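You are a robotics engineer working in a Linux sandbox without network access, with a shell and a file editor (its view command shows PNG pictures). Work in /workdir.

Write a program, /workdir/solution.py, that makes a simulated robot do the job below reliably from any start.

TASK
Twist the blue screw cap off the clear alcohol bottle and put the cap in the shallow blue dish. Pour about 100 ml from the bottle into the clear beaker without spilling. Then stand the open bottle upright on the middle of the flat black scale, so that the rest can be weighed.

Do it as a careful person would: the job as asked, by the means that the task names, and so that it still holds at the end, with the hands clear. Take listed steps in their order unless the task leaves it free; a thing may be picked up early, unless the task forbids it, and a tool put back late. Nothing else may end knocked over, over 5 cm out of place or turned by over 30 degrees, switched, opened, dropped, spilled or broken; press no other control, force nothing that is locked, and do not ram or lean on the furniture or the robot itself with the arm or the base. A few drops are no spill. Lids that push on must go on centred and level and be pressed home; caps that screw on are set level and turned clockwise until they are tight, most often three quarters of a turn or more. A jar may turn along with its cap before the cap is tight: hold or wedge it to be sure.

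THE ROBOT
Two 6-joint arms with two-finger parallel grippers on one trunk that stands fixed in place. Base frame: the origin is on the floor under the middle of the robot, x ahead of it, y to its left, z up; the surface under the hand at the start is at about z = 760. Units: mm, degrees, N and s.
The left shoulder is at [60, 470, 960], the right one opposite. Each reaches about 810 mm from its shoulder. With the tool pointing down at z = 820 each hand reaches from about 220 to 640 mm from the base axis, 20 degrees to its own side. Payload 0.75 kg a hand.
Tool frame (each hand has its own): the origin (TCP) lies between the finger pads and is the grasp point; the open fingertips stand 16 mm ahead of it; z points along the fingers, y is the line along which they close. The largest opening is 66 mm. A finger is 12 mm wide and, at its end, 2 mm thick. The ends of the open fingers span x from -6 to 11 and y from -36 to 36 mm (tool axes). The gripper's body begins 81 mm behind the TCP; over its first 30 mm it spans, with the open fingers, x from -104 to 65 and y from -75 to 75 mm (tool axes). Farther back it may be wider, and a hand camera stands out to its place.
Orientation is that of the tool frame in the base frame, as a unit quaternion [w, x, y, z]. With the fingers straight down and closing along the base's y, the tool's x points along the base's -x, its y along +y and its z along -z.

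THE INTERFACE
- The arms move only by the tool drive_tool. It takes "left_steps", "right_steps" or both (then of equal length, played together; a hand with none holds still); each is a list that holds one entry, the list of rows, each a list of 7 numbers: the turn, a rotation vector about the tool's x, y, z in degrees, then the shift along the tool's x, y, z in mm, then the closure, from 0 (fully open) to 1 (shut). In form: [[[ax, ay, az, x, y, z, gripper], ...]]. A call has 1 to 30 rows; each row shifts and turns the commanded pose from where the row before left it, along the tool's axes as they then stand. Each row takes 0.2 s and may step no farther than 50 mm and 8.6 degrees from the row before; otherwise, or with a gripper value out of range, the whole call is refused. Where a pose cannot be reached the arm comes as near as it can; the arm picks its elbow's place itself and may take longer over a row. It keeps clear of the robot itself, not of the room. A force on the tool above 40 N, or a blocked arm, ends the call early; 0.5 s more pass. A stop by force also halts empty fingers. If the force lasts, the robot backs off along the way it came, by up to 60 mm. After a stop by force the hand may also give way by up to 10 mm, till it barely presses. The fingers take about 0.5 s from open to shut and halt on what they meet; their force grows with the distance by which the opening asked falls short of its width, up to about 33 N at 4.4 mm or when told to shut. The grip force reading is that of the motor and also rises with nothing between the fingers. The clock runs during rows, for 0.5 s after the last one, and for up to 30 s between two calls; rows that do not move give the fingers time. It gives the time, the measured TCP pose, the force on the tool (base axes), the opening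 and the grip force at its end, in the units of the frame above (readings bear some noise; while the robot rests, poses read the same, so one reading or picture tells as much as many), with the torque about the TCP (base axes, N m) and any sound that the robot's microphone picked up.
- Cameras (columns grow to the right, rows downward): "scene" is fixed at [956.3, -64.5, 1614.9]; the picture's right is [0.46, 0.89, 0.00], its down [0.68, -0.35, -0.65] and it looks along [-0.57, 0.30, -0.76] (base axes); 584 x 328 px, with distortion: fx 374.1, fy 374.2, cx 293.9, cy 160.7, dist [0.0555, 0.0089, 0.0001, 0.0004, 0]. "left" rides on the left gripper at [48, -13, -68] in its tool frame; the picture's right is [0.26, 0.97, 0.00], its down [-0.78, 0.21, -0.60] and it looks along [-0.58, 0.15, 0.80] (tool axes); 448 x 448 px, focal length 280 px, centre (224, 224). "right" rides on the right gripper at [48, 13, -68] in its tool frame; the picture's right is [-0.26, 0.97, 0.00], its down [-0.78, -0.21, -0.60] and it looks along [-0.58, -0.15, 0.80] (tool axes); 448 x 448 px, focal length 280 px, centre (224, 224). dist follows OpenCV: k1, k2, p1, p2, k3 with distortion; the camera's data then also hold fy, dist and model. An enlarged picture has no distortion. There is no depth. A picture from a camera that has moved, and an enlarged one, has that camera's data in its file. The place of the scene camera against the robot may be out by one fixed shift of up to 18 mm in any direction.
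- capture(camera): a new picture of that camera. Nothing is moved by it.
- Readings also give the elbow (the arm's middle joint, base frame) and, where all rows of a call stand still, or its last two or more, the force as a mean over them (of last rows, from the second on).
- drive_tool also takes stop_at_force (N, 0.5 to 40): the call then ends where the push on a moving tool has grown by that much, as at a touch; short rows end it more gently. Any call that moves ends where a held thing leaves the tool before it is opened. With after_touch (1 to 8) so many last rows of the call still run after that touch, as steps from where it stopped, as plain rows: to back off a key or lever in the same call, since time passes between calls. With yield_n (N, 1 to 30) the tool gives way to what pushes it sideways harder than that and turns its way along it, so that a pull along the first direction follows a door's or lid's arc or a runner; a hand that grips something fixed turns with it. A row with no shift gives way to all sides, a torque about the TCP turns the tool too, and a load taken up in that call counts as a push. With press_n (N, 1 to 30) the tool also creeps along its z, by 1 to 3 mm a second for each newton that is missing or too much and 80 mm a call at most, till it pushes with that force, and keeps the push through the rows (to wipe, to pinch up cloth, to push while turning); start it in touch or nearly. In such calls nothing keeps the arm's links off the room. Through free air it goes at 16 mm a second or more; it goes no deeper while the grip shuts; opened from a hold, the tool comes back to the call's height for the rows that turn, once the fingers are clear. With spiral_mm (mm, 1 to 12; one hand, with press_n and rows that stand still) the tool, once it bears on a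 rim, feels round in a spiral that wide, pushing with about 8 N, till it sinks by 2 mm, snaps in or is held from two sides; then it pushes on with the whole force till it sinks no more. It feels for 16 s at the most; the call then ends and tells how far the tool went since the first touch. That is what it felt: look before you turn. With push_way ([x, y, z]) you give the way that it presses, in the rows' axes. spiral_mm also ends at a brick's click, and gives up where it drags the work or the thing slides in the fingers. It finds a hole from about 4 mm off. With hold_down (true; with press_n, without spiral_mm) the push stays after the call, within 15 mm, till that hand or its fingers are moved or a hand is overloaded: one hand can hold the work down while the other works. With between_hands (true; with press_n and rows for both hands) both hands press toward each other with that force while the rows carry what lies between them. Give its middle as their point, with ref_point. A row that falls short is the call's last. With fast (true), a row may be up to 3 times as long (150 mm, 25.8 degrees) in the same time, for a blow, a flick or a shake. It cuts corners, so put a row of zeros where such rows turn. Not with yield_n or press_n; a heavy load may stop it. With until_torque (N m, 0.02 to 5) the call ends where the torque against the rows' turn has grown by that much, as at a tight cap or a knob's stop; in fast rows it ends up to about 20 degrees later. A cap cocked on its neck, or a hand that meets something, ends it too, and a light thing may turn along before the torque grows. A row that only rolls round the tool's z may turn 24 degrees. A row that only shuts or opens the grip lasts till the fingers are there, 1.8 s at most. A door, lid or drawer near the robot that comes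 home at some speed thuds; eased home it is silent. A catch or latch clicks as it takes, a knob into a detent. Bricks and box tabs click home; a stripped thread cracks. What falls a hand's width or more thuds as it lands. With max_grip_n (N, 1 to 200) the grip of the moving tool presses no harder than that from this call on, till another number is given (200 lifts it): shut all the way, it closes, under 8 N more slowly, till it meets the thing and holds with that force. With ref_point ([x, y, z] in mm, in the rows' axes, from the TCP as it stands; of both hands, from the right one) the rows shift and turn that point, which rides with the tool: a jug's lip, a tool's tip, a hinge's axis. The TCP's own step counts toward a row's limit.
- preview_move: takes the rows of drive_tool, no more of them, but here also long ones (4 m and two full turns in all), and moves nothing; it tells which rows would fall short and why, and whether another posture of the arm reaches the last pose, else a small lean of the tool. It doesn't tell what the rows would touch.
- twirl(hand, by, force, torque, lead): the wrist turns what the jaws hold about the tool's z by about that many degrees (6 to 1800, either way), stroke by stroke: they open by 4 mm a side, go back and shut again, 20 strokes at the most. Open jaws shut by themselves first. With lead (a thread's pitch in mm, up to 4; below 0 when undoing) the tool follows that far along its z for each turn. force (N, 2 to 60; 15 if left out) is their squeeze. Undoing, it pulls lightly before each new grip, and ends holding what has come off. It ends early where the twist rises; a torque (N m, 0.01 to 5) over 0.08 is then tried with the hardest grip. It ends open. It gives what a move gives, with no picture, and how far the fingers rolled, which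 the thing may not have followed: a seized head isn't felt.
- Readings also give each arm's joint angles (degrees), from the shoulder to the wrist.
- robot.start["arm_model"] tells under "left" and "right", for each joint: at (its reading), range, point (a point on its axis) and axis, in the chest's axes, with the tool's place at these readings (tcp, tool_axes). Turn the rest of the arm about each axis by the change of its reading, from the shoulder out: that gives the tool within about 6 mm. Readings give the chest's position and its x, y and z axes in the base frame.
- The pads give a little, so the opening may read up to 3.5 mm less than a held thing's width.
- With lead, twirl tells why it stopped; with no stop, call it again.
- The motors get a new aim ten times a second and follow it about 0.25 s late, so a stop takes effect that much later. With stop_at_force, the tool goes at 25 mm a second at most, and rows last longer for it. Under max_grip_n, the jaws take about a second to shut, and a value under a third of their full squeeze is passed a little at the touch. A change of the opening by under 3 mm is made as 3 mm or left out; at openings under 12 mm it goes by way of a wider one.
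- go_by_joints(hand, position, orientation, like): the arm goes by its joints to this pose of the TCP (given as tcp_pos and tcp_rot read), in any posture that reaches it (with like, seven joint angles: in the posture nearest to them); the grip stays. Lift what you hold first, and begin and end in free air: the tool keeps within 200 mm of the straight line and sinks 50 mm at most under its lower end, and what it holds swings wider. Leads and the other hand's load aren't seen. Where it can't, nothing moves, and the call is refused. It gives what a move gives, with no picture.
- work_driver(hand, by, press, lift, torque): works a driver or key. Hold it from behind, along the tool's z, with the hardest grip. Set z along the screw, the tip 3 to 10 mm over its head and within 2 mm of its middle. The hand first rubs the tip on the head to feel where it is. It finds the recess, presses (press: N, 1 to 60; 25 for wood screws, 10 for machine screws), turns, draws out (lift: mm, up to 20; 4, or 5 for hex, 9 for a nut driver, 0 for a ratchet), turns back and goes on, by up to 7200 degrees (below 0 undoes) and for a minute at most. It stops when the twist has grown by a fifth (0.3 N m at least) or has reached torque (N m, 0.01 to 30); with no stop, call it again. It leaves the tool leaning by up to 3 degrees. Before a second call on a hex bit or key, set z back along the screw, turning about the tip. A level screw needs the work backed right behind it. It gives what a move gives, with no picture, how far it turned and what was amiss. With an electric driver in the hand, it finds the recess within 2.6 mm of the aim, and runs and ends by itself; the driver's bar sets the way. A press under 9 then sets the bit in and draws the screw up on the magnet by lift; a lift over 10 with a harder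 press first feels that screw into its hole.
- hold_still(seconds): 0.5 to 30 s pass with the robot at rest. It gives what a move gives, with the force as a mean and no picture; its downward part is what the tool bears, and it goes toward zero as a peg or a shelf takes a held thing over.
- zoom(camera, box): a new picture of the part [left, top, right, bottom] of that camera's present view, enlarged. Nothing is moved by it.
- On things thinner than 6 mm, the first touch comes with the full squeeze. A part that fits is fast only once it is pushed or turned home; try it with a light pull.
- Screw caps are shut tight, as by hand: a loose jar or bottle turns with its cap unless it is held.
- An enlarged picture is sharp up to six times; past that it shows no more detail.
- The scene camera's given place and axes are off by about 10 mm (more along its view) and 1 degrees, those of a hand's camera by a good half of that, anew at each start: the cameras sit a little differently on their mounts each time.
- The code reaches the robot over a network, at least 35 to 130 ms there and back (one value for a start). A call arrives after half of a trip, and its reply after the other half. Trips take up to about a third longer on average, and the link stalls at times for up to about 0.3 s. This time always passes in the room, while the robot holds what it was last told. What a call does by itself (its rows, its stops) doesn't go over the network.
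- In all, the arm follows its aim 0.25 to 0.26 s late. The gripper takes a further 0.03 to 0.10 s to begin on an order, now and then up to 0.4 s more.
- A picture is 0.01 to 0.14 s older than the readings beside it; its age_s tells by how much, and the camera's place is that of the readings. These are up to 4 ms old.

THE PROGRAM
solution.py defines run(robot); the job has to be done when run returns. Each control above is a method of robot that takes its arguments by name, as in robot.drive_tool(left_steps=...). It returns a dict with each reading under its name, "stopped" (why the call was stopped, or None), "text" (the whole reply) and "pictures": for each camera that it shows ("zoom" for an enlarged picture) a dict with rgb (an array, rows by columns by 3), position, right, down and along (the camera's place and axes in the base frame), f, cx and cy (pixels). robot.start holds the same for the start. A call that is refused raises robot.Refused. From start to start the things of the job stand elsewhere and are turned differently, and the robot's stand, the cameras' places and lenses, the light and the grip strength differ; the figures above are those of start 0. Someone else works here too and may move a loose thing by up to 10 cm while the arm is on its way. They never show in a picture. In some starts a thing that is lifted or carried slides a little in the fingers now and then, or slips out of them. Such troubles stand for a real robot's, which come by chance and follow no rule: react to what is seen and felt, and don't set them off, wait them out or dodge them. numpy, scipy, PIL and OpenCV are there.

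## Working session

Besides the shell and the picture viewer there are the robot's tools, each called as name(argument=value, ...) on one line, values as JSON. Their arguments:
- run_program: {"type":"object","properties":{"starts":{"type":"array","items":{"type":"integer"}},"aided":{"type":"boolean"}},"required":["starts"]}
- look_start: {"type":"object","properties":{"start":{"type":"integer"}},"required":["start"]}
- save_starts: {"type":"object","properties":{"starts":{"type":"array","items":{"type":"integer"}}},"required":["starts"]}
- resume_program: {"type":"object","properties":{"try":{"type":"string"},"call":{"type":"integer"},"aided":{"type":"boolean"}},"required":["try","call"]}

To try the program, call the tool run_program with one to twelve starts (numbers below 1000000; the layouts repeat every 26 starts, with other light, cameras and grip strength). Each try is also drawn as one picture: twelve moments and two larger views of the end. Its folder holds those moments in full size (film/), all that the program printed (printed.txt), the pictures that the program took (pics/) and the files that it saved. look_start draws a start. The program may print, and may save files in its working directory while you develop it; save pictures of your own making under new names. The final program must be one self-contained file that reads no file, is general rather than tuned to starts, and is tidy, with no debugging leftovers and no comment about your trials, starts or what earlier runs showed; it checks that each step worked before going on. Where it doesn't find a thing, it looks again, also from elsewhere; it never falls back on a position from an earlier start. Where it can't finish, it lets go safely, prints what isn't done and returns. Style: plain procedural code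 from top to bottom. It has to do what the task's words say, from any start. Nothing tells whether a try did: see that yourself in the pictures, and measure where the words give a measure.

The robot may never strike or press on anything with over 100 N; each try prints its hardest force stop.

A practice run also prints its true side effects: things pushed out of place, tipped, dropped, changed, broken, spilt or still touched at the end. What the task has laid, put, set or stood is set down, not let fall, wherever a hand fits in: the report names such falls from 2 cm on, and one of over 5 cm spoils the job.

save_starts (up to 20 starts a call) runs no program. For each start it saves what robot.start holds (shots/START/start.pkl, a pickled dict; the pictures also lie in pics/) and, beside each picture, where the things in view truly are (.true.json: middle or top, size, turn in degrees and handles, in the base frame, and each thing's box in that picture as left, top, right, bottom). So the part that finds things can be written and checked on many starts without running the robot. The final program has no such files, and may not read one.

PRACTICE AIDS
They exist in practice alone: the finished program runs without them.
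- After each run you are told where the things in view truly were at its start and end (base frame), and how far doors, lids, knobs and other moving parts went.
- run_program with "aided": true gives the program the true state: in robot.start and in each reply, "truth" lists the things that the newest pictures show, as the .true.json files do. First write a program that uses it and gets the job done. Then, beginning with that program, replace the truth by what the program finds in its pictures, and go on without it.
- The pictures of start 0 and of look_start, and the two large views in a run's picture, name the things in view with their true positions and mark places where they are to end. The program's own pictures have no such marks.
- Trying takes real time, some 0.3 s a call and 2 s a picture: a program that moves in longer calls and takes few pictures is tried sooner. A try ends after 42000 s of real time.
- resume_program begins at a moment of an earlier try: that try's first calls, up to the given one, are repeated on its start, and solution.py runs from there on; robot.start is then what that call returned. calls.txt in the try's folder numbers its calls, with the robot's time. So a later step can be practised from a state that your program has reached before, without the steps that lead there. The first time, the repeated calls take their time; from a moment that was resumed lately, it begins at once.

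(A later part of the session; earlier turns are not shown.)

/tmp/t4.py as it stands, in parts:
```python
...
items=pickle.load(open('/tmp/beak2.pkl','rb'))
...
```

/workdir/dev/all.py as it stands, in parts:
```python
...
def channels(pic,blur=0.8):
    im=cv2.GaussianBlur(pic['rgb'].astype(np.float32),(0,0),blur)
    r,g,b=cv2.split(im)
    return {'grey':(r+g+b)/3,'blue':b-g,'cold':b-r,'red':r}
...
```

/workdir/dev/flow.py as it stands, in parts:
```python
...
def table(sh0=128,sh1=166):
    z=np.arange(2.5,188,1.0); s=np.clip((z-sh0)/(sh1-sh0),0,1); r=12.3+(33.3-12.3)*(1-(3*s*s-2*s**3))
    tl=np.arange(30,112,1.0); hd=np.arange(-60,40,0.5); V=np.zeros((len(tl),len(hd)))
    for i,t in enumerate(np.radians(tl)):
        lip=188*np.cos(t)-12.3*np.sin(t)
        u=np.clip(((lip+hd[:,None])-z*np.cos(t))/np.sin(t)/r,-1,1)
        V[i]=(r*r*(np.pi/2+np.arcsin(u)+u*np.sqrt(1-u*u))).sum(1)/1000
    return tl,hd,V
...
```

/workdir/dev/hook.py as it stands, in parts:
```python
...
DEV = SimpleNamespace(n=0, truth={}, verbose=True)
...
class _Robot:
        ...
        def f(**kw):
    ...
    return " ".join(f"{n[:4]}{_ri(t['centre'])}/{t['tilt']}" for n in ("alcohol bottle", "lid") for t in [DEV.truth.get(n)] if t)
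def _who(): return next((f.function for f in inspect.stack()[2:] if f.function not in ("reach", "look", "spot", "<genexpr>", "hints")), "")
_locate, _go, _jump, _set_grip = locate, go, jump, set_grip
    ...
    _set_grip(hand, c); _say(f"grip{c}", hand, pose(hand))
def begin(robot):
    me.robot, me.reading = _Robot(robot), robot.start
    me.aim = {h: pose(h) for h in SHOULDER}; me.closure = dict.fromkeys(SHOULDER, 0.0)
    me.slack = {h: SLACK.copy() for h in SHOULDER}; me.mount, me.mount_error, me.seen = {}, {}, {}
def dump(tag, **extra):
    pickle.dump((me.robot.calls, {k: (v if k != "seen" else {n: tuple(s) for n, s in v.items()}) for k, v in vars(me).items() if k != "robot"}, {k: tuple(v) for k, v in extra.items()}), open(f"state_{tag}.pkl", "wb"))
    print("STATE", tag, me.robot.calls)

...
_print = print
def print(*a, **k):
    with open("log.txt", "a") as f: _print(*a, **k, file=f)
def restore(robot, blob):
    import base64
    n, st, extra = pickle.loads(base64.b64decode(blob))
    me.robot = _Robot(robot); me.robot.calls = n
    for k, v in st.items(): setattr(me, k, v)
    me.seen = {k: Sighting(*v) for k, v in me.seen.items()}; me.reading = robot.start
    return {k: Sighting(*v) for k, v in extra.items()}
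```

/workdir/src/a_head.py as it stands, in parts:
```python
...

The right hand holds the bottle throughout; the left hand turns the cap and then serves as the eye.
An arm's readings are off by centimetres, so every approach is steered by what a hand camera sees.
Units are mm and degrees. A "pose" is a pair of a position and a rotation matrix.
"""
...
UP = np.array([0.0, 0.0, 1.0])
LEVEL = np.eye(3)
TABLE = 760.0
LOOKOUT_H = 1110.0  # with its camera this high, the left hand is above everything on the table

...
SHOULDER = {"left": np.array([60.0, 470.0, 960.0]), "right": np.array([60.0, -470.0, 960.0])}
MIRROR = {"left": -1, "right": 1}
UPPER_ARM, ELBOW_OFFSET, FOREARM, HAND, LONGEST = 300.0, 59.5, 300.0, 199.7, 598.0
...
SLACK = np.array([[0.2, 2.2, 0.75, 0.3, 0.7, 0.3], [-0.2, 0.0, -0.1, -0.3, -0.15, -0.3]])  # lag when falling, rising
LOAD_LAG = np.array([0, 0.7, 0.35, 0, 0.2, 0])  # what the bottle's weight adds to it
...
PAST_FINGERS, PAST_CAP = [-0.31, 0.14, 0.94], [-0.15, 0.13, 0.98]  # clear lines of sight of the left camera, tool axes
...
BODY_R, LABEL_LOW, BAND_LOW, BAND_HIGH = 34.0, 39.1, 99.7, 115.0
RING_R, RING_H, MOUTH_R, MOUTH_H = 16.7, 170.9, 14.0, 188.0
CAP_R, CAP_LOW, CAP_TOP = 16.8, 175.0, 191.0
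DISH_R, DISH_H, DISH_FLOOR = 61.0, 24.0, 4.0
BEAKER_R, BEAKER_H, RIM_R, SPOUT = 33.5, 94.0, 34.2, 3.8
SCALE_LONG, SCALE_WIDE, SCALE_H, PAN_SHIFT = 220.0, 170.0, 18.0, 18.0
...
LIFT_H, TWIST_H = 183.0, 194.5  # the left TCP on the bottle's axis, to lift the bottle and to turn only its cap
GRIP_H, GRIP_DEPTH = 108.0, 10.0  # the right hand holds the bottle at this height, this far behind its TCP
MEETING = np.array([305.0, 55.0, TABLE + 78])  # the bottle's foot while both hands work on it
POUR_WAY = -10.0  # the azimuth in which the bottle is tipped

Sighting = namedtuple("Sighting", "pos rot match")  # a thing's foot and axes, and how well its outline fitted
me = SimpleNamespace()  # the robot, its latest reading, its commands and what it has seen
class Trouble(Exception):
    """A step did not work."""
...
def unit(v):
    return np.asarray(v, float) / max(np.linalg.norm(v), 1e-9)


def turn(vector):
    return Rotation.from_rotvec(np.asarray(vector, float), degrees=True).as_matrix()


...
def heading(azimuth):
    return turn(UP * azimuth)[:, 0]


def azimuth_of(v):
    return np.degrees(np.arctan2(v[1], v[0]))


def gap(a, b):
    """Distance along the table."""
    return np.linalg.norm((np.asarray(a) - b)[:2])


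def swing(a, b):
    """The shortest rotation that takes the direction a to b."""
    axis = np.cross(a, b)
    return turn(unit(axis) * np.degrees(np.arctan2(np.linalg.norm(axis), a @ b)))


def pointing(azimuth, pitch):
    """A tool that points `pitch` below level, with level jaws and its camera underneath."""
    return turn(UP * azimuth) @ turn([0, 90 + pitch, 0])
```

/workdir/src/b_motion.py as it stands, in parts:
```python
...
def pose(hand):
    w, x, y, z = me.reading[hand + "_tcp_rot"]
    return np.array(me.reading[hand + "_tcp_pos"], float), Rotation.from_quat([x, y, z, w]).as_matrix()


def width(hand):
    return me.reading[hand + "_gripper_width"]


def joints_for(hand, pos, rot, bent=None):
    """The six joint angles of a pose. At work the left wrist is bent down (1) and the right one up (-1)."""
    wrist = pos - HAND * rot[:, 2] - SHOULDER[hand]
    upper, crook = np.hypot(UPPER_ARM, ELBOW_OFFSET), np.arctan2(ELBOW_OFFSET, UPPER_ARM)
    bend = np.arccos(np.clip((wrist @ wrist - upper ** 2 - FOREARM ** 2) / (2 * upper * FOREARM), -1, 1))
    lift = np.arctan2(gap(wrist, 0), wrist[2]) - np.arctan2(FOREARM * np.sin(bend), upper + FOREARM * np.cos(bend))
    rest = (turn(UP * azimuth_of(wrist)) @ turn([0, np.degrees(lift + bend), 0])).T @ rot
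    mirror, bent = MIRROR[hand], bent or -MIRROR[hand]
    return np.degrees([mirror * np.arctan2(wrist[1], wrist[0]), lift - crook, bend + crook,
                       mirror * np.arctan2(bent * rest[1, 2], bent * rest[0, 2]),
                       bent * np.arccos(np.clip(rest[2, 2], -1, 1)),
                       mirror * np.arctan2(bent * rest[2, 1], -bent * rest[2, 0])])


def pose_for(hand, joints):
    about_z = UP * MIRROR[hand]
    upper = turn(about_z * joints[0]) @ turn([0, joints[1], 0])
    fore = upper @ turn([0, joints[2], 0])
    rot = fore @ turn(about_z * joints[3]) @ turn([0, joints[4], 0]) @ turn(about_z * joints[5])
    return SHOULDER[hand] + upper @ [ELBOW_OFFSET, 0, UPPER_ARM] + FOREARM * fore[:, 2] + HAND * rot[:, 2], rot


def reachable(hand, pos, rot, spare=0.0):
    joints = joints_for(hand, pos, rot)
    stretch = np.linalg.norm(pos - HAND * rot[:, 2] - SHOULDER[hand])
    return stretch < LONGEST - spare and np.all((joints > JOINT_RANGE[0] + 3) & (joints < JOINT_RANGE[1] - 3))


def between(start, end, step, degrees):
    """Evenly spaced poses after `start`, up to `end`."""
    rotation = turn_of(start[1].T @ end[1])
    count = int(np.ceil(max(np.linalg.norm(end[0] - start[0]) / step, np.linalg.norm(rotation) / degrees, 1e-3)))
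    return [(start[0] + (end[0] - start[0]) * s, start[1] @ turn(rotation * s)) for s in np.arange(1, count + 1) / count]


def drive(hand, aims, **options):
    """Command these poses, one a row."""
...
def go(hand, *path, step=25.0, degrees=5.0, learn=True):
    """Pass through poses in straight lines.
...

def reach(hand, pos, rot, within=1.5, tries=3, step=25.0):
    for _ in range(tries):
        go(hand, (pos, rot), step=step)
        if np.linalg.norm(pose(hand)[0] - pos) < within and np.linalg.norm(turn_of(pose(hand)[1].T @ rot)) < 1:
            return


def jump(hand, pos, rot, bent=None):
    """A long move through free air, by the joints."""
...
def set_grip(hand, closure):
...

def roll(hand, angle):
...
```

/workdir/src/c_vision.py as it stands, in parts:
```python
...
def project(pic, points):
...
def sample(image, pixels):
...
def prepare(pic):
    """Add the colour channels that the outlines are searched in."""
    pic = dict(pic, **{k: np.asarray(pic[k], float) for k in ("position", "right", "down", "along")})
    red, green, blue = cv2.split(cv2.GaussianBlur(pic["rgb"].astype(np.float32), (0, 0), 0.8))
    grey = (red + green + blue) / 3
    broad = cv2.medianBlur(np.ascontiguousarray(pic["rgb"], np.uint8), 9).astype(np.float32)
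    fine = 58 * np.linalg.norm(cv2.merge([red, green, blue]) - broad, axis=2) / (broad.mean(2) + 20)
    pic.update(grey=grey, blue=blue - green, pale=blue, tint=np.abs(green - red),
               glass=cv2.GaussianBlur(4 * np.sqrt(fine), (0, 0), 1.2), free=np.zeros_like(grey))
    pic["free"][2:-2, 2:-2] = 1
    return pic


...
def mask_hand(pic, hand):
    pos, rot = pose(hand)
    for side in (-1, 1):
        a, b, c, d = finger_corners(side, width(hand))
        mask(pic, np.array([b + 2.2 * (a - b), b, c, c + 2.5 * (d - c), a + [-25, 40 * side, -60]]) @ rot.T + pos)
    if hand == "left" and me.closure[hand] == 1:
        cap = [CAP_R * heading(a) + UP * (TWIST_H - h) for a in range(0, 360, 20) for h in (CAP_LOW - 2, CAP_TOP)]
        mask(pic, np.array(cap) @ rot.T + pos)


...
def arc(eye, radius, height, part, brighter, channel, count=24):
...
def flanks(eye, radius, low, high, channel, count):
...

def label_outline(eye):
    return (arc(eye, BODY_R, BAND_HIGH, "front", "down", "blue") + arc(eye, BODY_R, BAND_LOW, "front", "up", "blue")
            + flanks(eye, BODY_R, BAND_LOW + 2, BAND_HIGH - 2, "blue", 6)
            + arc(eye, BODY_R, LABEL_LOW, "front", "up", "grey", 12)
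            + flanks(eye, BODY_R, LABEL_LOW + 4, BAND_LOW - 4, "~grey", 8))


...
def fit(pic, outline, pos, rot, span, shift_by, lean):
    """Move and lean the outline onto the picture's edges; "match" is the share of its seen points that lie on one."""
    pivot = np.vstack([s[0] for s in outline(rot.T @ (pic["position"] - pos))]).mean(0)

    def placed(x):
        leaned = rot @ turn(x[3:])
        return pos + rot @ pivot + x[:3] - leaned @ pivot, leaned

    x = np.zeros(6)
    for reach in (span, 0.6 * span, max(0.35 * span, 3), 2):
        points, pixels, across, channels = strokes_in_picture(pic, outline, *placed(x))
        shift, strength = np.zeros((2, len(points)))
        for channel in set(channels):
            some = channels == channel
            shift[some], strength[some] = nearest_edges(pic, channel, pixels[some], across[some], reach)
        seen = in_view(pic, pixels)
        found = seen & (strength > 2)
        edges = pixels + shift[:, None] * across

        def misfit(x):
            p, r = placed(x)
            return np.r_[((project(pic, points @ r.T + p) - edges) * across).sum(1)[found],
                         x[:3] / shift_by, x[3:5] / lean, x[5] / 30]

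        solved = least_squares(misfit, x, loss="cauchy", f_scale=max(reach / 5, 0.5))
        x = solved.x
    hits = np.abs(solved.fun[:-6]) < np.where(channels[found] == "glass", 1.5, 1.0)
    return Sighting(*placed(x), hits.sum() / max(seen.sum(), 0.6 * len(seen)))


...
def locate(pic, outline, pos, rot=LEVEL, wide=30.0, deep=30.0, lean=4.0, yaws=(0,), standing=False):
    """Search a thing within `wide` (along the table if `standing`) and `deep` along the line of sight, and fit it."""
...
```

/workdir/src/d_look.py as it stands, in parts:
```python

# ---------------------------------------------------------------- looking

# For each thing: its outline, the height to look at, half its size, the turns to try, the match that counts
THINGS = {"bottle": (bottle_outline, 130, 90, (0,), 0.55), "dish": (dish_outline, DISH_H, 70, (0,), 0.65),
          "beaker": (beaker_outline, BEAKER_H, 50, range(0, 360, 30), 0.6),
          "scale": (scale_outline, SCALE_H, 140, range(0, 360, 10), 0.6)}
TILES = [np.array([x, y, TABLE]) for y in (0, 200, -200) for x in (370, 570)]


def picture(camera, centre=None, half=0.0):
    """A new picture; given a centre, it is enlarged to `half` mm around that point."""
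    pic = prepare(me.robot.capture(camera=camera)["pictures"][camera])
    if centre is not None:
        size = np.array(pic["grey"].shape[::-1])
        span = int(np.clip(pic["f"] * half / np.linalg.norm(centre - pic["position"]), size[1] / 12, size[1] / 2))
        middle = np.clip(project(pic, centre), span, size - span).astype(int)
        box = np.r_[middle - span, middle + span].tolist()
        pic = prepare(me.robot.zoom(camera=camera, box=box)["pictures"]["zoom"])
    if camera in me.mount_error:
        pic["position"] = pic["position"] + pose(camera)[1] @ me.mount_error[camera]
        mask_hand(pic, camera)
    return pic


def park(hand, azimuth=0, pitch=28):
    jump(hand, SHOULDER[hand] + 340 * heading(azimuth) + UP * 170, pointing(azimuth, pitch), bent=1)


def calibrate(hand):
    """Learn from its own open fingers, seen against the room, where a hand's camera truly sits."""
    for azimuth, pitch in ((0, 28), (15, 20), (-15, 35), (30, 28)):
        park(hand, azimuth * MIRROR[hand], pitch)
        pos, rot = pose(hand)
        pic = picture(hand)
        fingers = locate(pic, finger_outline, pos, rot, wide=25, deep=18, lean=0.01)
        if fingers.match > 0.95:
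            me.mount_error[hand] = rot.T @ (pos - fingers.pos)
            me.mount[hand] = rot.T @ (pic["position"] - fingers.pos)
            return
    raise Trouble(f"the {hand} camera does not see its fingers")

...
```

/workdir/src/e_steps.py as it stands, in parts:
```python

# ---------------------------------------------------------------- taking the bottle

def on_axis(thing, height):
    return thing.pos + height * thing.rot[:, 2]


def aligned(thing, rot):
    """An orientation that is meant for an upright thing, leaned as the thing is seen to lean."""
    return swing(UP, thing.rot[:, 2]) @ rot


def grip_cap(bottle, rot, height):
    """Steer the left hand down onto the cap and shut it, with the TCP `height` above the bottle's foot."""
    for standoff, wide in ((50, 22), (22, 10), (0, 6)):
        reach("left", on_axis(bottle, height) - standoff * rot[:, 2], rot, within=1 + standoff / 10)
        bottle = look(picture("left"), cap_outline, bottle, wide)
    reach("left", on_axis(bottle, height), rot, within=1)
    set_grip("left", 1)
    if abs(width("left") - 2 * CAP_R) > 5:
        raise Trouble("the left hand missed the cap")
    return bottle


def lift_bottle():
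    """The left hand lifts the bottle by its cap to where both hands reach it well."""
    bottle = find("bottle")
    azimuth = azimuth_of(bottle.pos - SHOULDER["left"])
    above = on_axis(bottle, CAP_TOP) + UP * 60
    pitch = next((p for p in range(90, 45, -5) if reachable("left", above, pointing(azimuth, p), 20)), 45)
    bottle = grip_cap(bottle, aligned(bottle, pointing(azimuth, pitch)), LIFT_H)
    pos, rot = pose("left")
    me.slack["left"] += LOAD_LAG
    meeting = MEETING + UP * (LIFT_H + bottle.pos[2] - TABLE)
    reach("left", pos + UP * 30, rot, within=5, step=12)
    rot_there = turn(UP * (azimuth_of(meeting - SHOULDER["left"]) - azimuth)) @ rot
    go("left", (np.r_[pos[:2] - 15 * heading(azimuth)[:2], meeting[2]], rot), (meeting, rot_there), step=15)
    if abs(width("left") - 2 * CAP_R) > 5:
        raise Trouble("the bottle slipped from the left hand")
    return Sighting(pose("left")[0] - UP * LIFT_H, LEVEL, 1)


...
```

```bash
cd /workdir && python3 - <<'E'
def sub(p,old,new,cnt=1):
    s=open(p).read(); assert old in s,(p,old); open(p,'w').write(s.replace(old,new) if cnt==0 else s.replace(old,new,cnt))
def cut(p,a,b,new):
    s=open(p).read(); i=s.index(a); j=s.index(b,i) if b else len(s); open(p,'w').write(s[:i]+new+s[j:])
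A,B,C,D='src/a_head.py','src/b_motion.py','src/c_vision.py','src/d_look.py'
cut(A,'The right hand holds','Units are','''The left hand lifts the bottle by its cap and hands it to the right hand, which keeps it until it stands on the scale.
The left hand turns the cap off, lays it in the dish and from then on serves as the eye.
An arm's readings are off by centimetres, so every approach is steered by what a hand camera sees.
''')
sub(A,"LOOKOUT_H = 1110.0  # with its camera this high, the left hand is above everything on the table","CLEAR_H, LOOKOUT_H = 1040.0, 1110.0  # with its TCP and its camera this high, the left hand is above everything")
sub(A,"POUR_WAY = -10.0  # the azimuth in which the bottle is tipped\n","""POUR_WAY, DRY_TILT = -10.0, 48.0  # the azimuth in which the bottle is tipped, and a tilt at which nothing runs out
WANTED_ML, ML_PER_MM = 100.0, 3.45  # the beaker's graduation
LEVELS = np.arange(0, 60, 0.4)
""")
sub(B,"(2 * upper * FOREARM), -1, 1))","(2 * upper * FOREARM), -1, 0.95))")
cut(B,'def go(','def reach(','''def go(hand, *path, step=25.0, degrees=5.0, learn=True, settle=True):
    """Pass through poses in straight lines.

    Each joint is commanded ahead by its slack, which is learnt on the way. To settle, the command
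    returns to the middle of the slack, where the arm neither creeps nor sags under a new load.
    """
    waypoints, load = [pose(hand), *path], LOAD_LAG * (me.loaded == hand)
    held, aim = joints_for(hand, *pose(hand)), joints_for(hand, *me.aim[hand])
    way, aims, (falling, rising) = np.zeros(6), [me.aim[hand]], me.slack[hand]
    for start, end in zip(waypoints, waypoints[1:]):
        for target in between(start, end, step, degrees):
            wanted = joints_for(hand, *target)
            moves = np.abs(wanted - held) > 0.08
            way[moves], held[moves] = np.sign(wanted - held)[moves], wanted[moves]
            aim = np.where(moves, wanted - load - np.where(way > 0, rising, falling), aim)
            aims += between(aims[-1], pose_for(hand, aim), 45, 8)
    if settle:
        aims += 2 * aims[-1:] + between(aims[-1], pose_for(hand, held - load - (falling + rising) / 2), 45, 8)
    drive(hand, aims[1:])
    if settle and learn:
        lag = joints_for(hand, *pose(hand)) - aim - load
        rising[way > 0], falling[way < 0] = lag[way > 0], lag[way < 0]


''')
sub(B,'''def joints_for(''','''def holds(hand):
    """Whether the left hand has the cap, or the right hand the bottle, between its fingers."""
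    return me.closure[hand] == 1 and (abs(width(hand) - 2 * CAP_R) < 6 if hand == "left" else width(hand) > 50)


def joints_for(''')
open(B,'a').write('''

def set_down(hand, pos, rot):
    """Lower what the hand holds, from this pose on, until it rests on something, and let go."""
    for depth in range(0, 45, 4):
        go(hand, (pos - UP * depth, rot), step=4, learn=False)
        if pose(hand)[0][2] > pos[2] - depth + 6:
            break
    set_grip(hand, 0)
    if me.loaded == hand:
        me.loaded = None


def raise_left():
    """Draw the left hand back along its fingers, then up to where it is clear of everything."""
    pos, rot = pose("left")
    pos = pos - 55 * rot[:, 2] + UP * 8
    inward = heading(azimuth_of(SHOULDER["left"] - pos))
    go("left", (pos, rot), (pos + max(CLEAR_H - pos[2], 0) * (UP + 0.4 * inward), rot), learn=False)


def withdraw_right():
    """Slide the open right hand up to the bottle's shoulder, which its tips can pass, and take it away."""
    set_grip("right", 0)
    pos, rot = pose("right")
    if pos[2] < CLEAR_H:
        up = -rot[:, 0]
        go("right", (pos + 48 * up, rot), step=8, learn=False)
        go("right", (pos + 50 * up - 90 * rot[:, 2], rot), (pos + 130 * up - 130 * rot[:, 2], rot))
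    park("right")


def park(hand, azimuth=0, pitch=28):
    jump(hand, SHOULDER[hand] + 340 * heading(azimuth) + UP * 170, pointing(azimuth, pitch), bent=1)
''')
sub(C,'''    pic.update(grey=grey, blue=blue - green, pale=blue, tint=np.abs(green - red),
''','''    pic.update(grey=grey, blue=blue - green, navy=100 * (blue - green) / (green + 40), pale=blue, tint=np.abs(green - red),
''')
sub(C,'if hand == "left" and me.closure[hand] == 1:','if hand == "left" and holds(hand):')
sub(C,'''def label_outline''','''def loose_cap_outline(eye):
    height = CAP_TOP - CAP_LOW
    return (flanks(eye, CAP_R, 2, height - 2, "navy", 6) + arc(eye, CAP_R, 0.5, "front", "in", "navy")
            + arc(eye, CAP_R - 0.35, height, "back", "in", "navy"))


def label_outline''')
cut(C,'        def misfit(x):','    return Sighting(*placed(x)','''        def misses(x):
            p, r = placed(x)
            return ((project(pic, points @ r.T + p) - edges) * across).sum(1)[found]

        def cost(x, soft=max(reach / 5, 0.5)):
            miss = misses(x)
            return np.r_[miss / (1 + (miss / soft) ** 2) ** 0.4, x[:3] / shift_by, x[3:5] / lean, x[5] / 30]

        x = least_squares(cost, x).x
    hits = np.abs(misses(x)) < np.where(channels[found] == "glass", 1.5, 1.0)
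''')
open(D,'w').write('''

# ---------------------------------------------------------------- looking

# For each thing: its outline, the height to look at, half its size, the turns to try, the match that counts
THINGS = {"bottle": (bottle_outline, 130, 90, (0,), 0.55),
          "open bottle": (open_outline, 115, 90, (0,), 0.5),
          "cap": (loose_cap_outline, 8, 25, (0,), 0.75),
          "dish": (dish_outline, DISH_H, 70, (0,), 0.65),
          "beaker": (beaker_outline, 55, 60, range(0, 360, 30), 0.68),
          "scale": (scale_outline, SCALE_H, 140, range(0, 360, 10), 0.6)}
TILES = [np.array([x, y, TABLE]) for y in (0, -200, 200) for x in (570, 370)]


def carrier(camera):
    return pose(camera) if camera in SHOULDER else (np.zeros(3), LEVEL)


def note_cameras(pictures):
    """Keep each camera's geometry relative to what carries it."""
    for camera, pic in pictures.items():
        pos, rot = carrier(camera)
        axes = {k: rot.T @ pic[k] for k in ("right", "down", "along")}
        me.view[camera] = dict(pic, position=rot.T @ (pic["position"] - pos), **axes)


def picture(camera, centre=None, half=0.0):
    """A new picture; given a centre, it is enlarged to `half` mm around that point."""
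    if centre is None:
        me.reading = me.robot.capture(camera=camera)
    else:
        view, (pos, rot) = me.view[camera], carrier(camera)
        centre, size = rot.T @ (centre - pos), np.array(view["rgb"].shape[1::-1])
        span = int(np.clip(view["f"] * half / np.linalg.norm(centre - view["position"]), size[1] / 12, size[1] / 2))
        middle = np.clip(project(view, centre), span, size - span).astype(int)
        me.reading = me.robot.zoom(camera=camera, box=np.r_[middle - span, middle + span].tolist())
    pic = prepare(me.reading["pictures"][camera if centre is None else "zoom"])
    if camera in me.mount_error:
        pic["position"] = pic["position"] + pose(camera)[1] @ me.mount_error[camera]
        mask_hand(pic, camera)
    return pic


def calibrate(hand):
    """Learn from its own open fingers, seen against the room, where a hand's camera truly sits."""
    for azimuth, pitch in ((0, 28), (15, 20), (-15, 35), (30, 28)):
        park(hand, azimuth * MIRROR[hand], pitch)
        pic = picture(hand)
        pos, rot = pose(hand)
        fingers = locate(pic, finger_outline, pos, rot, wide=25, deep=18, lean=0.01)
        if fingers.match > 0.9:
            me.mount_error[hand] = rot.T @ (pos - fingers.pos)
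            me.view[hand]["position"] = rot.T @ (pic["position"] - fingers.pos)
            return
    raise Trouble(f"the {hand} camera does not see its fingers")


def look(pic, outline, before, wide, lean=0.05, enough=0.5):
    """See a thing again, near to where it was."""
    seen = locate(pic, outline, before.pos, before.rot, wide, 0.7 * wide, lean)
    if seen.match < enough:
        raise Trouble("a thing is no longer where it was seen")
    return seen


def viewpoint(target, azimuth, pitch, distance):
    """The left tool's pose for looking at `target` in this direction and from this far."""
    frame = pointing(azimuth, pitch)
    rot = frame @ swing(unit(PAST_CAP if holds("left") else PAST_FINGERS), UP)
    return target - distance * frame[:, 2] - rot @ me.view["left"]["position"], rot


def look_from_above(target):
    azimuth = azimuth_of(target - SHOULDER["left"])
    for pitch in range(55, 15, -3):
        pos, rot = viewpoint(target, azimuth, pitch, (LOOKOUT_H - target[2]) / np.sin(np.radians(pitch)))
        if reachable("left", pos, rot, spare=20):
            return jump("left", pos, rot)
    raise Trouble("the left hand can't reach a place to look from")


def spot(camera, name, near, wide):
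    """Search one picture for a thing that stands on the table."""
    outline, height, half, yaws, _ = THINGS[name]
    pic = picture(camera, near + UP * height, half + wide)
    seen = locate(pic, outline, near, LEVEL, wide, 25, 0.5 if camera == "scene" else 2, yaws, standing=True)
    if abs(seen.pos[2] - TABLE) > 55 or seen.rot[2, 2] < 0.985:
        return Sighting(near, LEVEL, 0)
    if camera == "scene":
        sight = seen.pos - pic["position"]
        seen = seen._replace(pos=seen.pos - sight * (seen.pos[2] - TABLE) / sight[2])
    if name == "beaker" and gap(seen.pos, (held_bottle() if holds("right") else me.seen["bottle"]).pos) < 50:
        return Sighting(near, LEVEL, 0)  # the bottle is just as wide and as clear
    return seen


def hints(name):
    """Places to look for a thing: where it was, where the fixed camera sees it, then all over the table."""
    if name in me.seen:
        yield me.seen[name].pos, 60
        yield me.seen[name].pos, 115
    for seen in sorted((spot("scene", name, tile, 115) for tile in TILES), key=lambda s: -s.match)[:2]:
        if seen.match > 0.5:
            yield seen.pos, 60
    for tile in TILES:
        yield tile, 115


def find(name):
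    """Bring the left camera over a thing and see it from there."""
    _, height, _, _, enough = THINGS[name]
    for near, wide in hints(name):
        look_from_above(near + UP * height)
        seen = spot("left", name, near, wide)
        if seen.match > 0.7 * enough and gap(seen.pos, near) > 45:
            look_from_above(seen.pos + UP * height)
            seen = spot("left", name, seen.pos, 30)
        if seen.match > enough:
            me.seen[name] = seen
            return seen
    raise Trouble(f"the {name} is not to be seen")


def survey():
    for hand in ("right", "left"):
        if hand not in me.mount_error:
            calibrate(hand)
    for name in ("bottle", "dish", "beaker", "scale"):
        find(name)
    me.done.add("find")
''')
open('src/e_steps.py','w').write('''

# ---------------------------------------------------------------- taking the bottle

def on_axis(thing, height):
    return thing.pos + height * thing.rot[:, 2]


def aligned(thing, rot):
    """An orientation that is meant for an upright thing, leaned as the thing is seen to lean."""
    return swing(UP, thing.rot[:, 2]) @ rot


def pinch_cap(thing, outline, height):
    """Steer the left hand down onto the cap, as steeply as it reaches, and shut it `height` above the thing's foot."""
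    azimuth, above = azimuth_of(thing.pos - SHOULDER["left"]), on_axis(thing, height + 60)
    pitch = next((p for p in range(90, 45, -5) if reachable("left", above, pointing(azimuth, p), 20)), 45)
    rot = aligned(thing, pointing(azimuth, pitch))
    for standoff, wide in ((50, 22), (22, 10), (0, 6)):
        reach("left", on_axis(thing, height) - standoff * rot[:, 2], rot, within=1.5 + standoff / 10)
        thing = look(picture("left"), outline, thing, wide, enough=0.55)
    reach("left", on_axis(thing, height), rot)
    set_grip("left", 1)
    if not holds("left"):
        raise Trouble("the left hand missed the cap")
    return thing


def lift_bottle():
    """The left hand lifts the bottle by its cap to where both hands reach it well."""
    bottle = pinch_cap(find("bottle"), cap_outline, LIFT_H)
    pos, rot = me.pickup = pose("left")
    me.loaded = "left"
    reach("left", pos + UP * 30, rot, within=5, step=12)
    azimuth, meeting = azimuth_of(pos - SHOULDER["left"]), MEETING + UP * (LIFT_H + bottle.pos[2] - TABLE)
    lifted = pos - 15 * heading(azimuth) + UP * (meeting[2] - pos[2])
    go("left", (lifted, rot), (meeting, turn(UP * (azimuth_of(meeting - SHOULDER["left"]) - azimuth)) @ rot), step=15)


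def grip_body(bottle, outline):
    """The body is wider than the jaws: they pass round the shoulder, slide down and hold it behind their tips."""
    azimuth, seen_by_left = azimuth_of(bottle.pos - SHOULDER["right"]), bottle
    jump("right", on_axis(bottle, 165) - 190 * heading(azimuth), pointing(azimuth, 15))
    for height, ahead, pitch, wide, lean in ((130, -120, 15, 45, 4), (145, -65, 10, 15, 3),
                                             (152, -15, 4, 10, 0.5), (150, GRIP_DEPTH, 4, 8, 0.5)):
        rot = aligned(bottle, pointing(azimuth, pitch))
        reach("right", on_axis(bottle, height) + ahead * rot[:, 2], rot, within=1 + abs(ahead) / 15)
        bottle = look(picture("right"), outline, bottle, wide, lean, enough=0.35)
    reach("right", on_axis(bottle, 145) + GRIP_DEPTH * rot[:, 2], rot, within=1)
    reach("right", on_axis(bottle, GRIP_H) + GRIP_DEPTH * rot[:, 2], rot, within=3, tries=2, step=6)
    set_grip("right", 1)
    if not holds("right"):
        raise Trouble("the right hand missed the bottle")
    me.held = pose("right")[1].T @ aligned(bottle, turn(UP * azimuth))
    me.shift = held_point() - on_axis(seen_by_left, GRIP_H)
    me.loaded = "right"


def hand_over():
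    grip_body(Sighting(pose("left")[0] - UP * LIFT_H, LEVEL, 1), bottle_outline)
    set_grip("left", 0)
    raise_left()


def take_open_bottle():
    bottle = find("open bottle")
    grip_body(bottle, open_outline)
    reach("right", *upright_at(bottle.pos + UP * 45, bottle), within=6, step=12)
    wait_over_scale()


def held_point():
    pos, rot = pose("right")
    return pos - GRIP_DEPTH * rot[:, 2]


def held_bottle():
    """Where the left camera is to expect the bottle in the right hand."""
    rot = pose("right")[1] @ me.held
    return Sighting(held_point() - me.shift - GRIP_H * rot[:, 2], rot, 1)


def see_held_bottle(outline, wide):
    """Measure the held bottle with the left camera, which takes up both arms' errors and any sliding in the jaws."""
    pic = picture("left", on_axis(held_bottle(), 115), 90 + wide)
    before = held_bottle()
    bottle = look(pic, outline, before, wide, 3, enough=0.35)
    me.held = pose("right")[1].T @ swing(before.rot[:, 2], bottle.rot[:, 2]) @ before.rot
    me.shift = held_point() - on_axis(bottle, GRIP_H)
    return held_bottle()


def holding(foot, axes):
    """The right tool's pose that brings the bottle to this pose."""
    rot = axes @ me.held.T
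    return foot + GRIP_H * axes[:, 2] + me.shift + GRIP_DEPTH * rot[:, 2], rot


def upright_at(foot, ground):
    return holding(foot, aligned(ground, turn(UP * azimuth_of(foot - SHOULDER["right"]))))


def pan_of(scale, height=0.0):
    return scale.pos + scale.rot @ [PAN_SHIFT, 0, SCALE_H + height]


def wait_over_scale():
    reach("right", *upright_at(pan_of(me.seen["scale"], 36), me.seen["scale"]), within=6, step=15)


# ---------------------------------------------------------------- the cap

def unscrew():
    bottle = held_bottle()
    go("left", viewpoint(on_axis(bottle, 150), azimuth_of(bottle.pos - SHOULDER["left"]), 58, 210))
    pinch_cap(see_held_bottle(bottle_outline, 25), cap_outline, TWIST_H)
    for _ in range(3):
        for back, on in ((160, -320), (320, -160)):
            set_grip("left", 0.25)
            roll("left", back)
            set_grip("left", 1)
            roll("left", on)
        pos, rot = pose("left")
        apart = pos[2] - held_point()[2]
        go("left", (pos - 20 * rot[:, 2], rot), step=5, learn=False)
        if not holds("left"):
            raise Trouble("the left hand lost the cap")
        if pose("left")[0][2] - held_point()[2] > apart + 9:
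            me.done.add("uncap")
            reach("left", pos - 45 * rot[:, 2], rot, within=6)
            return wait_over_scale()
        go("left", (pos, rot), step=5, learn=False)
    raise Trouble("the cap does not come loose")


def pick_up_cap():
    cap = find("cap")
    pinch_cap(cap, loose_cap_outline, TWIST_H - CAP_LOW)
    raise_left()


def over_dish(dish):
    """Where the left tool lets go of the cap. It comes in low from the near side, below what overhangs the dish."""
    azimuth = azimuth_of(dish.pos - SHOULDER["left"])
    for pitch, inset in [(p, 12) for p in range(55, 30, -5)] + [(35, i) for i in range(15, 45, 5)]:
        rot = aligned(dish, pointing(azimuth, pitch))
        lowest = (TWIST_H - CAP_LOW) * np.sin(np.radians(pitch)) + CAP_R * np.cos(np.radians(pitch))
        pos = on_axis(dish, DISH_FLOOR + lowest + inset / 4) - 12 * heading(0) - inset * heading(azimuth)
        if reachable("left", pos, rot, spare=5):
            return pos, rot
    raise Trouble("the dish is out of the left hand's reach")


def place_cap():
    dish = find("dish")
    for standoff, wide in ((150, 25), (70, 12), (25, 8)):
        pos, rot = over_dish(dish)
        reach("left", pos - standoff * rot[:, 2] + UP * standoff / 5, rot, within=standoff / 8)
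        dish = look(picture("left"), dish_outline, dish, wide, 2)
    reach("left", *over_dish(dish), within=2.5, tries=2, step=8)
    set_grip("left", 0.25)
    raise_left()
    set_grip("left", 0)
    check_cap()


def check_cap():
    """The cap shows as a dark blue patch in the pale dish, whichever way up it lies."""
    dish = find("dish")
    pic = picture("left", on_axis(dish, 12), 80)
    grid = np.array([[x, y, 12] for x in range(-50, 51, 2) for y in range(-50, 51, 2) if np.hypot(x, y) < 50])
    navy = sample(pic["navy"], project(pic, grid @ dish.rot.T + dish.pos)[None])
    if np.mean(navy > np.median(navy) + 14) < 0.04:
        raise Trouble("the cap is not in the dish")
    me.done.add("cap")


# ---------------------------------------------------------------- pouring

def tilted(beaker, tilt, back=0.0):
    """The right tool's pose for the bottle tilted over the beaker, its lip as low as its foot and the rim allow."""
    ground = aligned(beaker, turn(UP * POUR_WAY))
    axes = ground @ turn([0, tilt, 0])
    lip_over_foot = MOUTH_H * np.cos(np.radians(tilt)) + (BODY_R - MOUTH_R) * np.sin(np.radians(tilt))
    lip = beaker.pos + ground @ [-14 - back, 0, max(BEAKER_H + 24, lip_over_foot + 36) + 0.25 * back]
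    return holding(lip - axes @ [MOUTH_R, 0, MOUTH_H], axes @ turn(UP * 55))


def watch(beaker):
    """Put the left camera where it sees the beaker and the pouring bottle from the side."""
    target = on_axis(beaker, BEAKER_H) - 50 * heading(POUR_WAY)
    for more in range(14):
        pos, rot = viewpoint(target, -72 + 2 * more, 27, 235 + 9 * more)
        if reachable("left", pos, rot, spare=10):
            return go("left", (pos, rot))
    raise Trouble("the left hand can't get near enough to watch the beaker")


def see_beaker(beaker, wide, enough=0.55):
    me.seen["beaker"] = look(picture("left", on_axis(beaker, 50), 135), beaker_outline, beaker, wide, 2, enough)
    return me.seen["beaker"]


def far_wall(beaker):
    """A new picture of the beaker's far wall, unrolled: one row for each of LEVELS."""
    pic = picture("left", on_axis(beaker, 45), 75)
    away = azimuth_of(beaker.rot.T @ (beaker.pos - pic["position"]))
    ring = np.array([(BEAKER_R - 0.9) * heading(away + angle) for angle in range(-54, 55, 2)])
    points = (ring + LEVELS[:, None, None] * UP) @ beaker.rot.T + beaker.pos
    return sample(pic["rgb"].astype(np.float32), project(pic, points))


def volume_in(beaker, empty):
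    """Above the liquid, the wall between the drops still looks as it did when empty; below, none of it does."""
    wall = far_wall(beaker)
    gain = np.median(wall[LEVELS > 40].sum(2) / (empty[LEVELS > 40].sum(2) + 1))
    change = np.linalg.norm(cv2.GaussianBlur(wall / gain - empty, (0, 0), 1), axis=2)
    same = np.exp(-(change / 9) ** 2).mean(1)
    return ML_PER_MM * LEVELS[np.argmax(np.cumsum(0.12 - np.minimum(same, 0.24)))]


def run_in(beaker, empty, tilt):
    """Tip the bottle on for a thin, steady stream until, with what is still to run, there is enough. Gives the tilt."""
    times, volumes = [], []
    while tilt < 105 and len(times) < 120:
        volumes.append(volume_in(beaker, empty))
        times.append(me.reading["time"])
        ago = np.array(times) - times[-1]
        recent = ago >= min(-1.6, ago[-2:][0])
        flow = np.clip(np.polyfit(ago[recent], np.array(volumes)[recent], 1)[0], 0, 24) if len(times) > 1 else 0
        volume = np.mean((volumes - flow * ago)[recent])
        if volume + 0.8 * flow >= WANTED_ML:
            break
        if flow < min(11, (WANTED_ML - volume) / 3) or volume < 10:
            tilt += 3 if volume < 10 else 1.2
            go("right", tilted(beaker, tilt), settle=False)
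    return tilt


def pour():
    beaker = find("beaker")
    watch(beaker)
    beaker = see_beaker(beaker, 20)
    go("right", tilted(beaker, 18, 100), tilted(beaker, 36, 50), step=15, degrees=4)
    see_held_bottle(open_outline, 40)
    for tilt in (42, DRY_TILT):
        go("right", tilted(beaker, tilt), step=10, degrees=3)
        see_held_bottle(open_outline, 12)
    beaker = see_beaker(beaker, 12)
    reach("right", *tilted(beaker, DRY_TILT), within=3, step=10)
    empty, tilt = far_wall(beaker), DRY_TILT
    for _ in range(4):
        go("right", tilted(beaker, tilt), step=15, degrees=4, settle=False)
        tilt = run_in(beaker, empty, tilt) - 3
        go("right", tilted(beaker, tilt - 12), tilted(beaker, DRY_TILT), degrees=7.5)
        me.reading = me.robot.hold_still(seconds=1.5)
        volume = volume_in(beaker, empty)
        if volume > 0.87 * WANTED_ML:
            break
    else:
        raise Trouble(f"only about {volume:.0f} ml came into the beaker")
    print(f"About {volume:.0f} ml are in the beaker.")
    me.done.add("pour")
    leave_beaker()
    raise_left()


def leave_beaker():
    tilt = np.degrees(np.arccos(held_bottle().rot[2, 2]))
    way_out = [tilted(me.seen["beaker"], t, back) for t, back in ((42, 0), (36, 50), (18, 100)) if t < tilt]
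    if way_out:
        go("right", *way_out, step=15, degrees=4)
    wait_over_scale()


# ---------------------------------------------------------------- the scale

def stand_on_scale():
    scale = find("scale")
    for height, wide in ((36, 30), (15, 12)):
        see_held_bottle(open_outline, wide)
        reach("right", *upright_at(pan_of(scale, height), scale), within=2.5, tries=2, step=12)
    scale = look(picture("left", on_axis(scale, SCALE_H), 200), scale_outline, scale, 8, 0.3)
    see_held_bottle(open_outline, 10)
    set_down("right", *upright_at(pan_of(scale, 5), scale))
    withdraw_right()
    me.seen["open bottle"] = Sighting(pan_of(scale), scale.rot, 1)
    check_bottle()


def check_bottle():
    scale = find("scale")
    bottle = spot("left", "open bottle", pan_of(scale), 40)
    if bottle.match < 0.5 or gap(bottle.pos, pan_of(scale)) > 22:
        raise Trouble("the bottle does not stand on the middle of the scale")
    me.done.add("scale")
''')
open('src/f_run.py','w').write('''

# ---------------------------------------------------------------- the job

GOALS = {"find": "find the bottle, the dish, the beaker and the scale", "uncap": "twist the cap off",
         "cap": "put the cap in the dish", "pour": "pour 100 ml into the beaker",
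         "scale": "stand the bottle on the scale"}


def next_step():
    """What is to be done now, given what is done and what the hands hold."""
    if "find" not in me.done:
        return survey
    if "uncap" not in me.done:
        return unscrew if holds("right") else hand_over if holds("left") else lift_bottle
    if "cap" not in me.done:
        return place_cap if holds("left") else pick_up_cap
    if not holds("right"):
        return take_open_bottle
    return stand_on_scale if "pour" in me.done else pour


def back_off():
    """After a mishap: keep hold of what is carried, bring the bottle upright and take the hands away."""
    if me.loaded and not holds(me.loaded):
        me.loaded = None
    for hand in SHOULDER:
        go(hand, pose(hand), learn=False)
    if not holds("right"):
        withdraw_right()
    elif "uncap" in me.done:
        leave_beaker()
    if me.loaded != "left":
        if not (holds("left") and "uncap" in me.done):
            set_grip("left", 0)
        raise_left()


def let_go():
    """Set down what the hands still hold: the left one where the bottle first stood, the right one on the scale."""
    if holds("left"):
        pos, rot = me.pickup
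        go("left", (pos + UP * 75, rot), step=15)
        pos = pos + UP * (12 if me.loaded == "left" else 12 + TWIST_H - CAP_LOW - LIFT_H)
        go("left", (pos, rot), step=15)
        set_down("left", pos, rot)
        raise_left()
    if holds("right"):
        wait_over_scale()
        set_down("right", *upright_at(pan_of(me.seen["scale"], 15), me.seen["scale"]))
        withdraw_right()


def attempt(step):
    try:
        step()
        return True
    except (Trouble, me.robot.Refused) as trouble:
        print(f"{step.__name__}: {trouble}")
        return False


def run(robot):
    me.robot, me.reading, me.loaded = robot, robot.start, None
    me.aim = {hand: pose(hand) for hand in SHOULDER}
    me.closure = {hand: 0 for hand in SHOULDER}
    me.slack = {hand: SLACK.copy() for hand in SHOULDER}
    me.view, me.mount_error, me.seen, me.done = {}, {}, {}, set()
    note_cameras(robot.start["pictures"])

    mishaps = []
    while len(me.done) < len(GOALS):
        step = next_step()
        if attempt(step):
            continue
        mishaps.append(step)
        attempt(back_off) or attempt(back_off)
        if mishaps.count(step) > 3:
            attempt(let_go) or attempt(let_go)
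            print("Not done:", "; ".join(text for goal, text in GOALS.items() if goal not in me.done))
            return
    park("left")
    print("Done.")
''')
h=open('dev/hook.py').read()
h=h[:h.index('def begin(robot)')]+h[h.index('def dump('):]
h=h.replace('if k != "robot"}','if k not in ("robot", "reading", "view")} | {"view": {c: dict(v, rgb=np.zeros(v["rgb"].shape[:2] + (0,))) for c, v in me.view.items()}}')
h=h.replace('inspect.stack()[2:] if f.function not in ("reach",','inspect.stack(0)[2:] if f.function not in ("go", "jump", "set_grip", "reach",')
h+='''
_volume_in, _far_wall, _attempt, _run, _picture = volume_in, far_wall, attempt, run, picture
DEV.walls = []
def far_wall(beaker):
    w = _far_wall(beaker); DEV.walls.append((me.reading["time"], w.astype(np.uint8))); return w
def volume_in(beaker, empty):
    v = _volume_in(beaker, empty); print(f"#{me.robot.calls} vol t={me.reading['time']:.2f} {v:.0f}"); return v
def attempt(step):
    print("STEP", step.__name__); dump(f"{me.robot.calls:03d}_{step.__name__}")
    ok = _attempt(step)
    if not ok: _print("MISHAP", step.__name__, me.robot.calls); print("MISHAP")
    if step is pour: pickle.dump(DEV.walls, open("walls.pkl", "wb"))
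    if ok and step is stand_on_scale:
        s = me.seen["scale"]; cv2.imwrite("display.jpg", picture("left", s.pos + s.rot @ [-85, 0, 18], 50)["rgb"][:, :, ::-1])
    return ok
def run(robot):
    if "BLOB" not in globals(): return _run(_Robot(robot))
    restore(robot, BLOB); fails = 0
    while len(me.done) < len(GOALS) and fails < 3:
        if not attempt(next_step()): fails += 1; attempt(back_off)
'''
open('dev/hook.py','w').write(h)
E
sh mk2.sh dev/hook.py; python3 - <<'E'
import pickle,sys
sys.path.insert(0,'/workdir'); import solution
d=pickle.load(open(sorted(__import__('glob').glob('/workdir/shots/*/start.pkl'))[0],'rb')); print({k:list(v) for k,v in d['pictures'].items()}, type(d['pictures']['left']['position']))
E
python3 /tmp/t4.py | cut -c1-70 | head -8; awk 'length>120' src/*.py
```

```text
{'scene': ['position', 'right', 'down', 'along', 'f', 'cx', 'cy', 'fy', 'dist', 'model', 'age_s', 'rgb'], 'right': ['position', 'right', 'down', 'along', 'f', 'cx', 'cy', 'age_s', 'rgb'], 'left': ['position', 'right', 'down', 'along', 'f', 'cx', 'cy', 'age_s', 'rgb']} <class 'numpy.ndarray'>
029_start9/p m=0.97 ppm=2.0 [-9.7  4.4  7.6] [1.1 2. ] 87 90
030_start13/ m=0.73 ppm=2.0 [-8.   5.5 11.6] [1.1 2.5] 75 21
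030_start14/ m=0.85 ppm=1.8 [12.7  6.7 -6.2] [-2.6 -1.4] 179 185
030_start19/ m=0.81 ppm=1.8 [  2.9 -22.7  -5.6] [2.8 0.3] 81 90
030_start8/p m=0.91 ppm=1.8 [ 6.7  7.7 -1.9] [-1.1 -1.4] -78 90
029_start9/p m=0.82 ppm=2.9 [2.7 0.5 3.1] [1.7 1.2] 89 90
030_start13/ m=0.83 ppm=1.6 [0.4 0.8 6.2] [1.8 1.9] 66 21
030_start14/ m=0.88 ppm=1.6 [ -4.7  -7.5 -15.4] [-2.4 -1.6] 179 185
    return [(start[0] + (end[0] - start[0]) * s, start[1] @ turn(rotation * s)) for s in np.arange(1, count + 1) / count]
    pic.update(grey=grey, blue=blue - green, navy=100 * (blue - green) / (green + 40), pale=blue, tint=np.abs(green - red),
            + flanks(eye, BEAKER_R, 5, BEAKER_H - 12, "glass", 16) + arc(eye, BEAKER_R, 1.8, "front", "in", "glass", 16))
```

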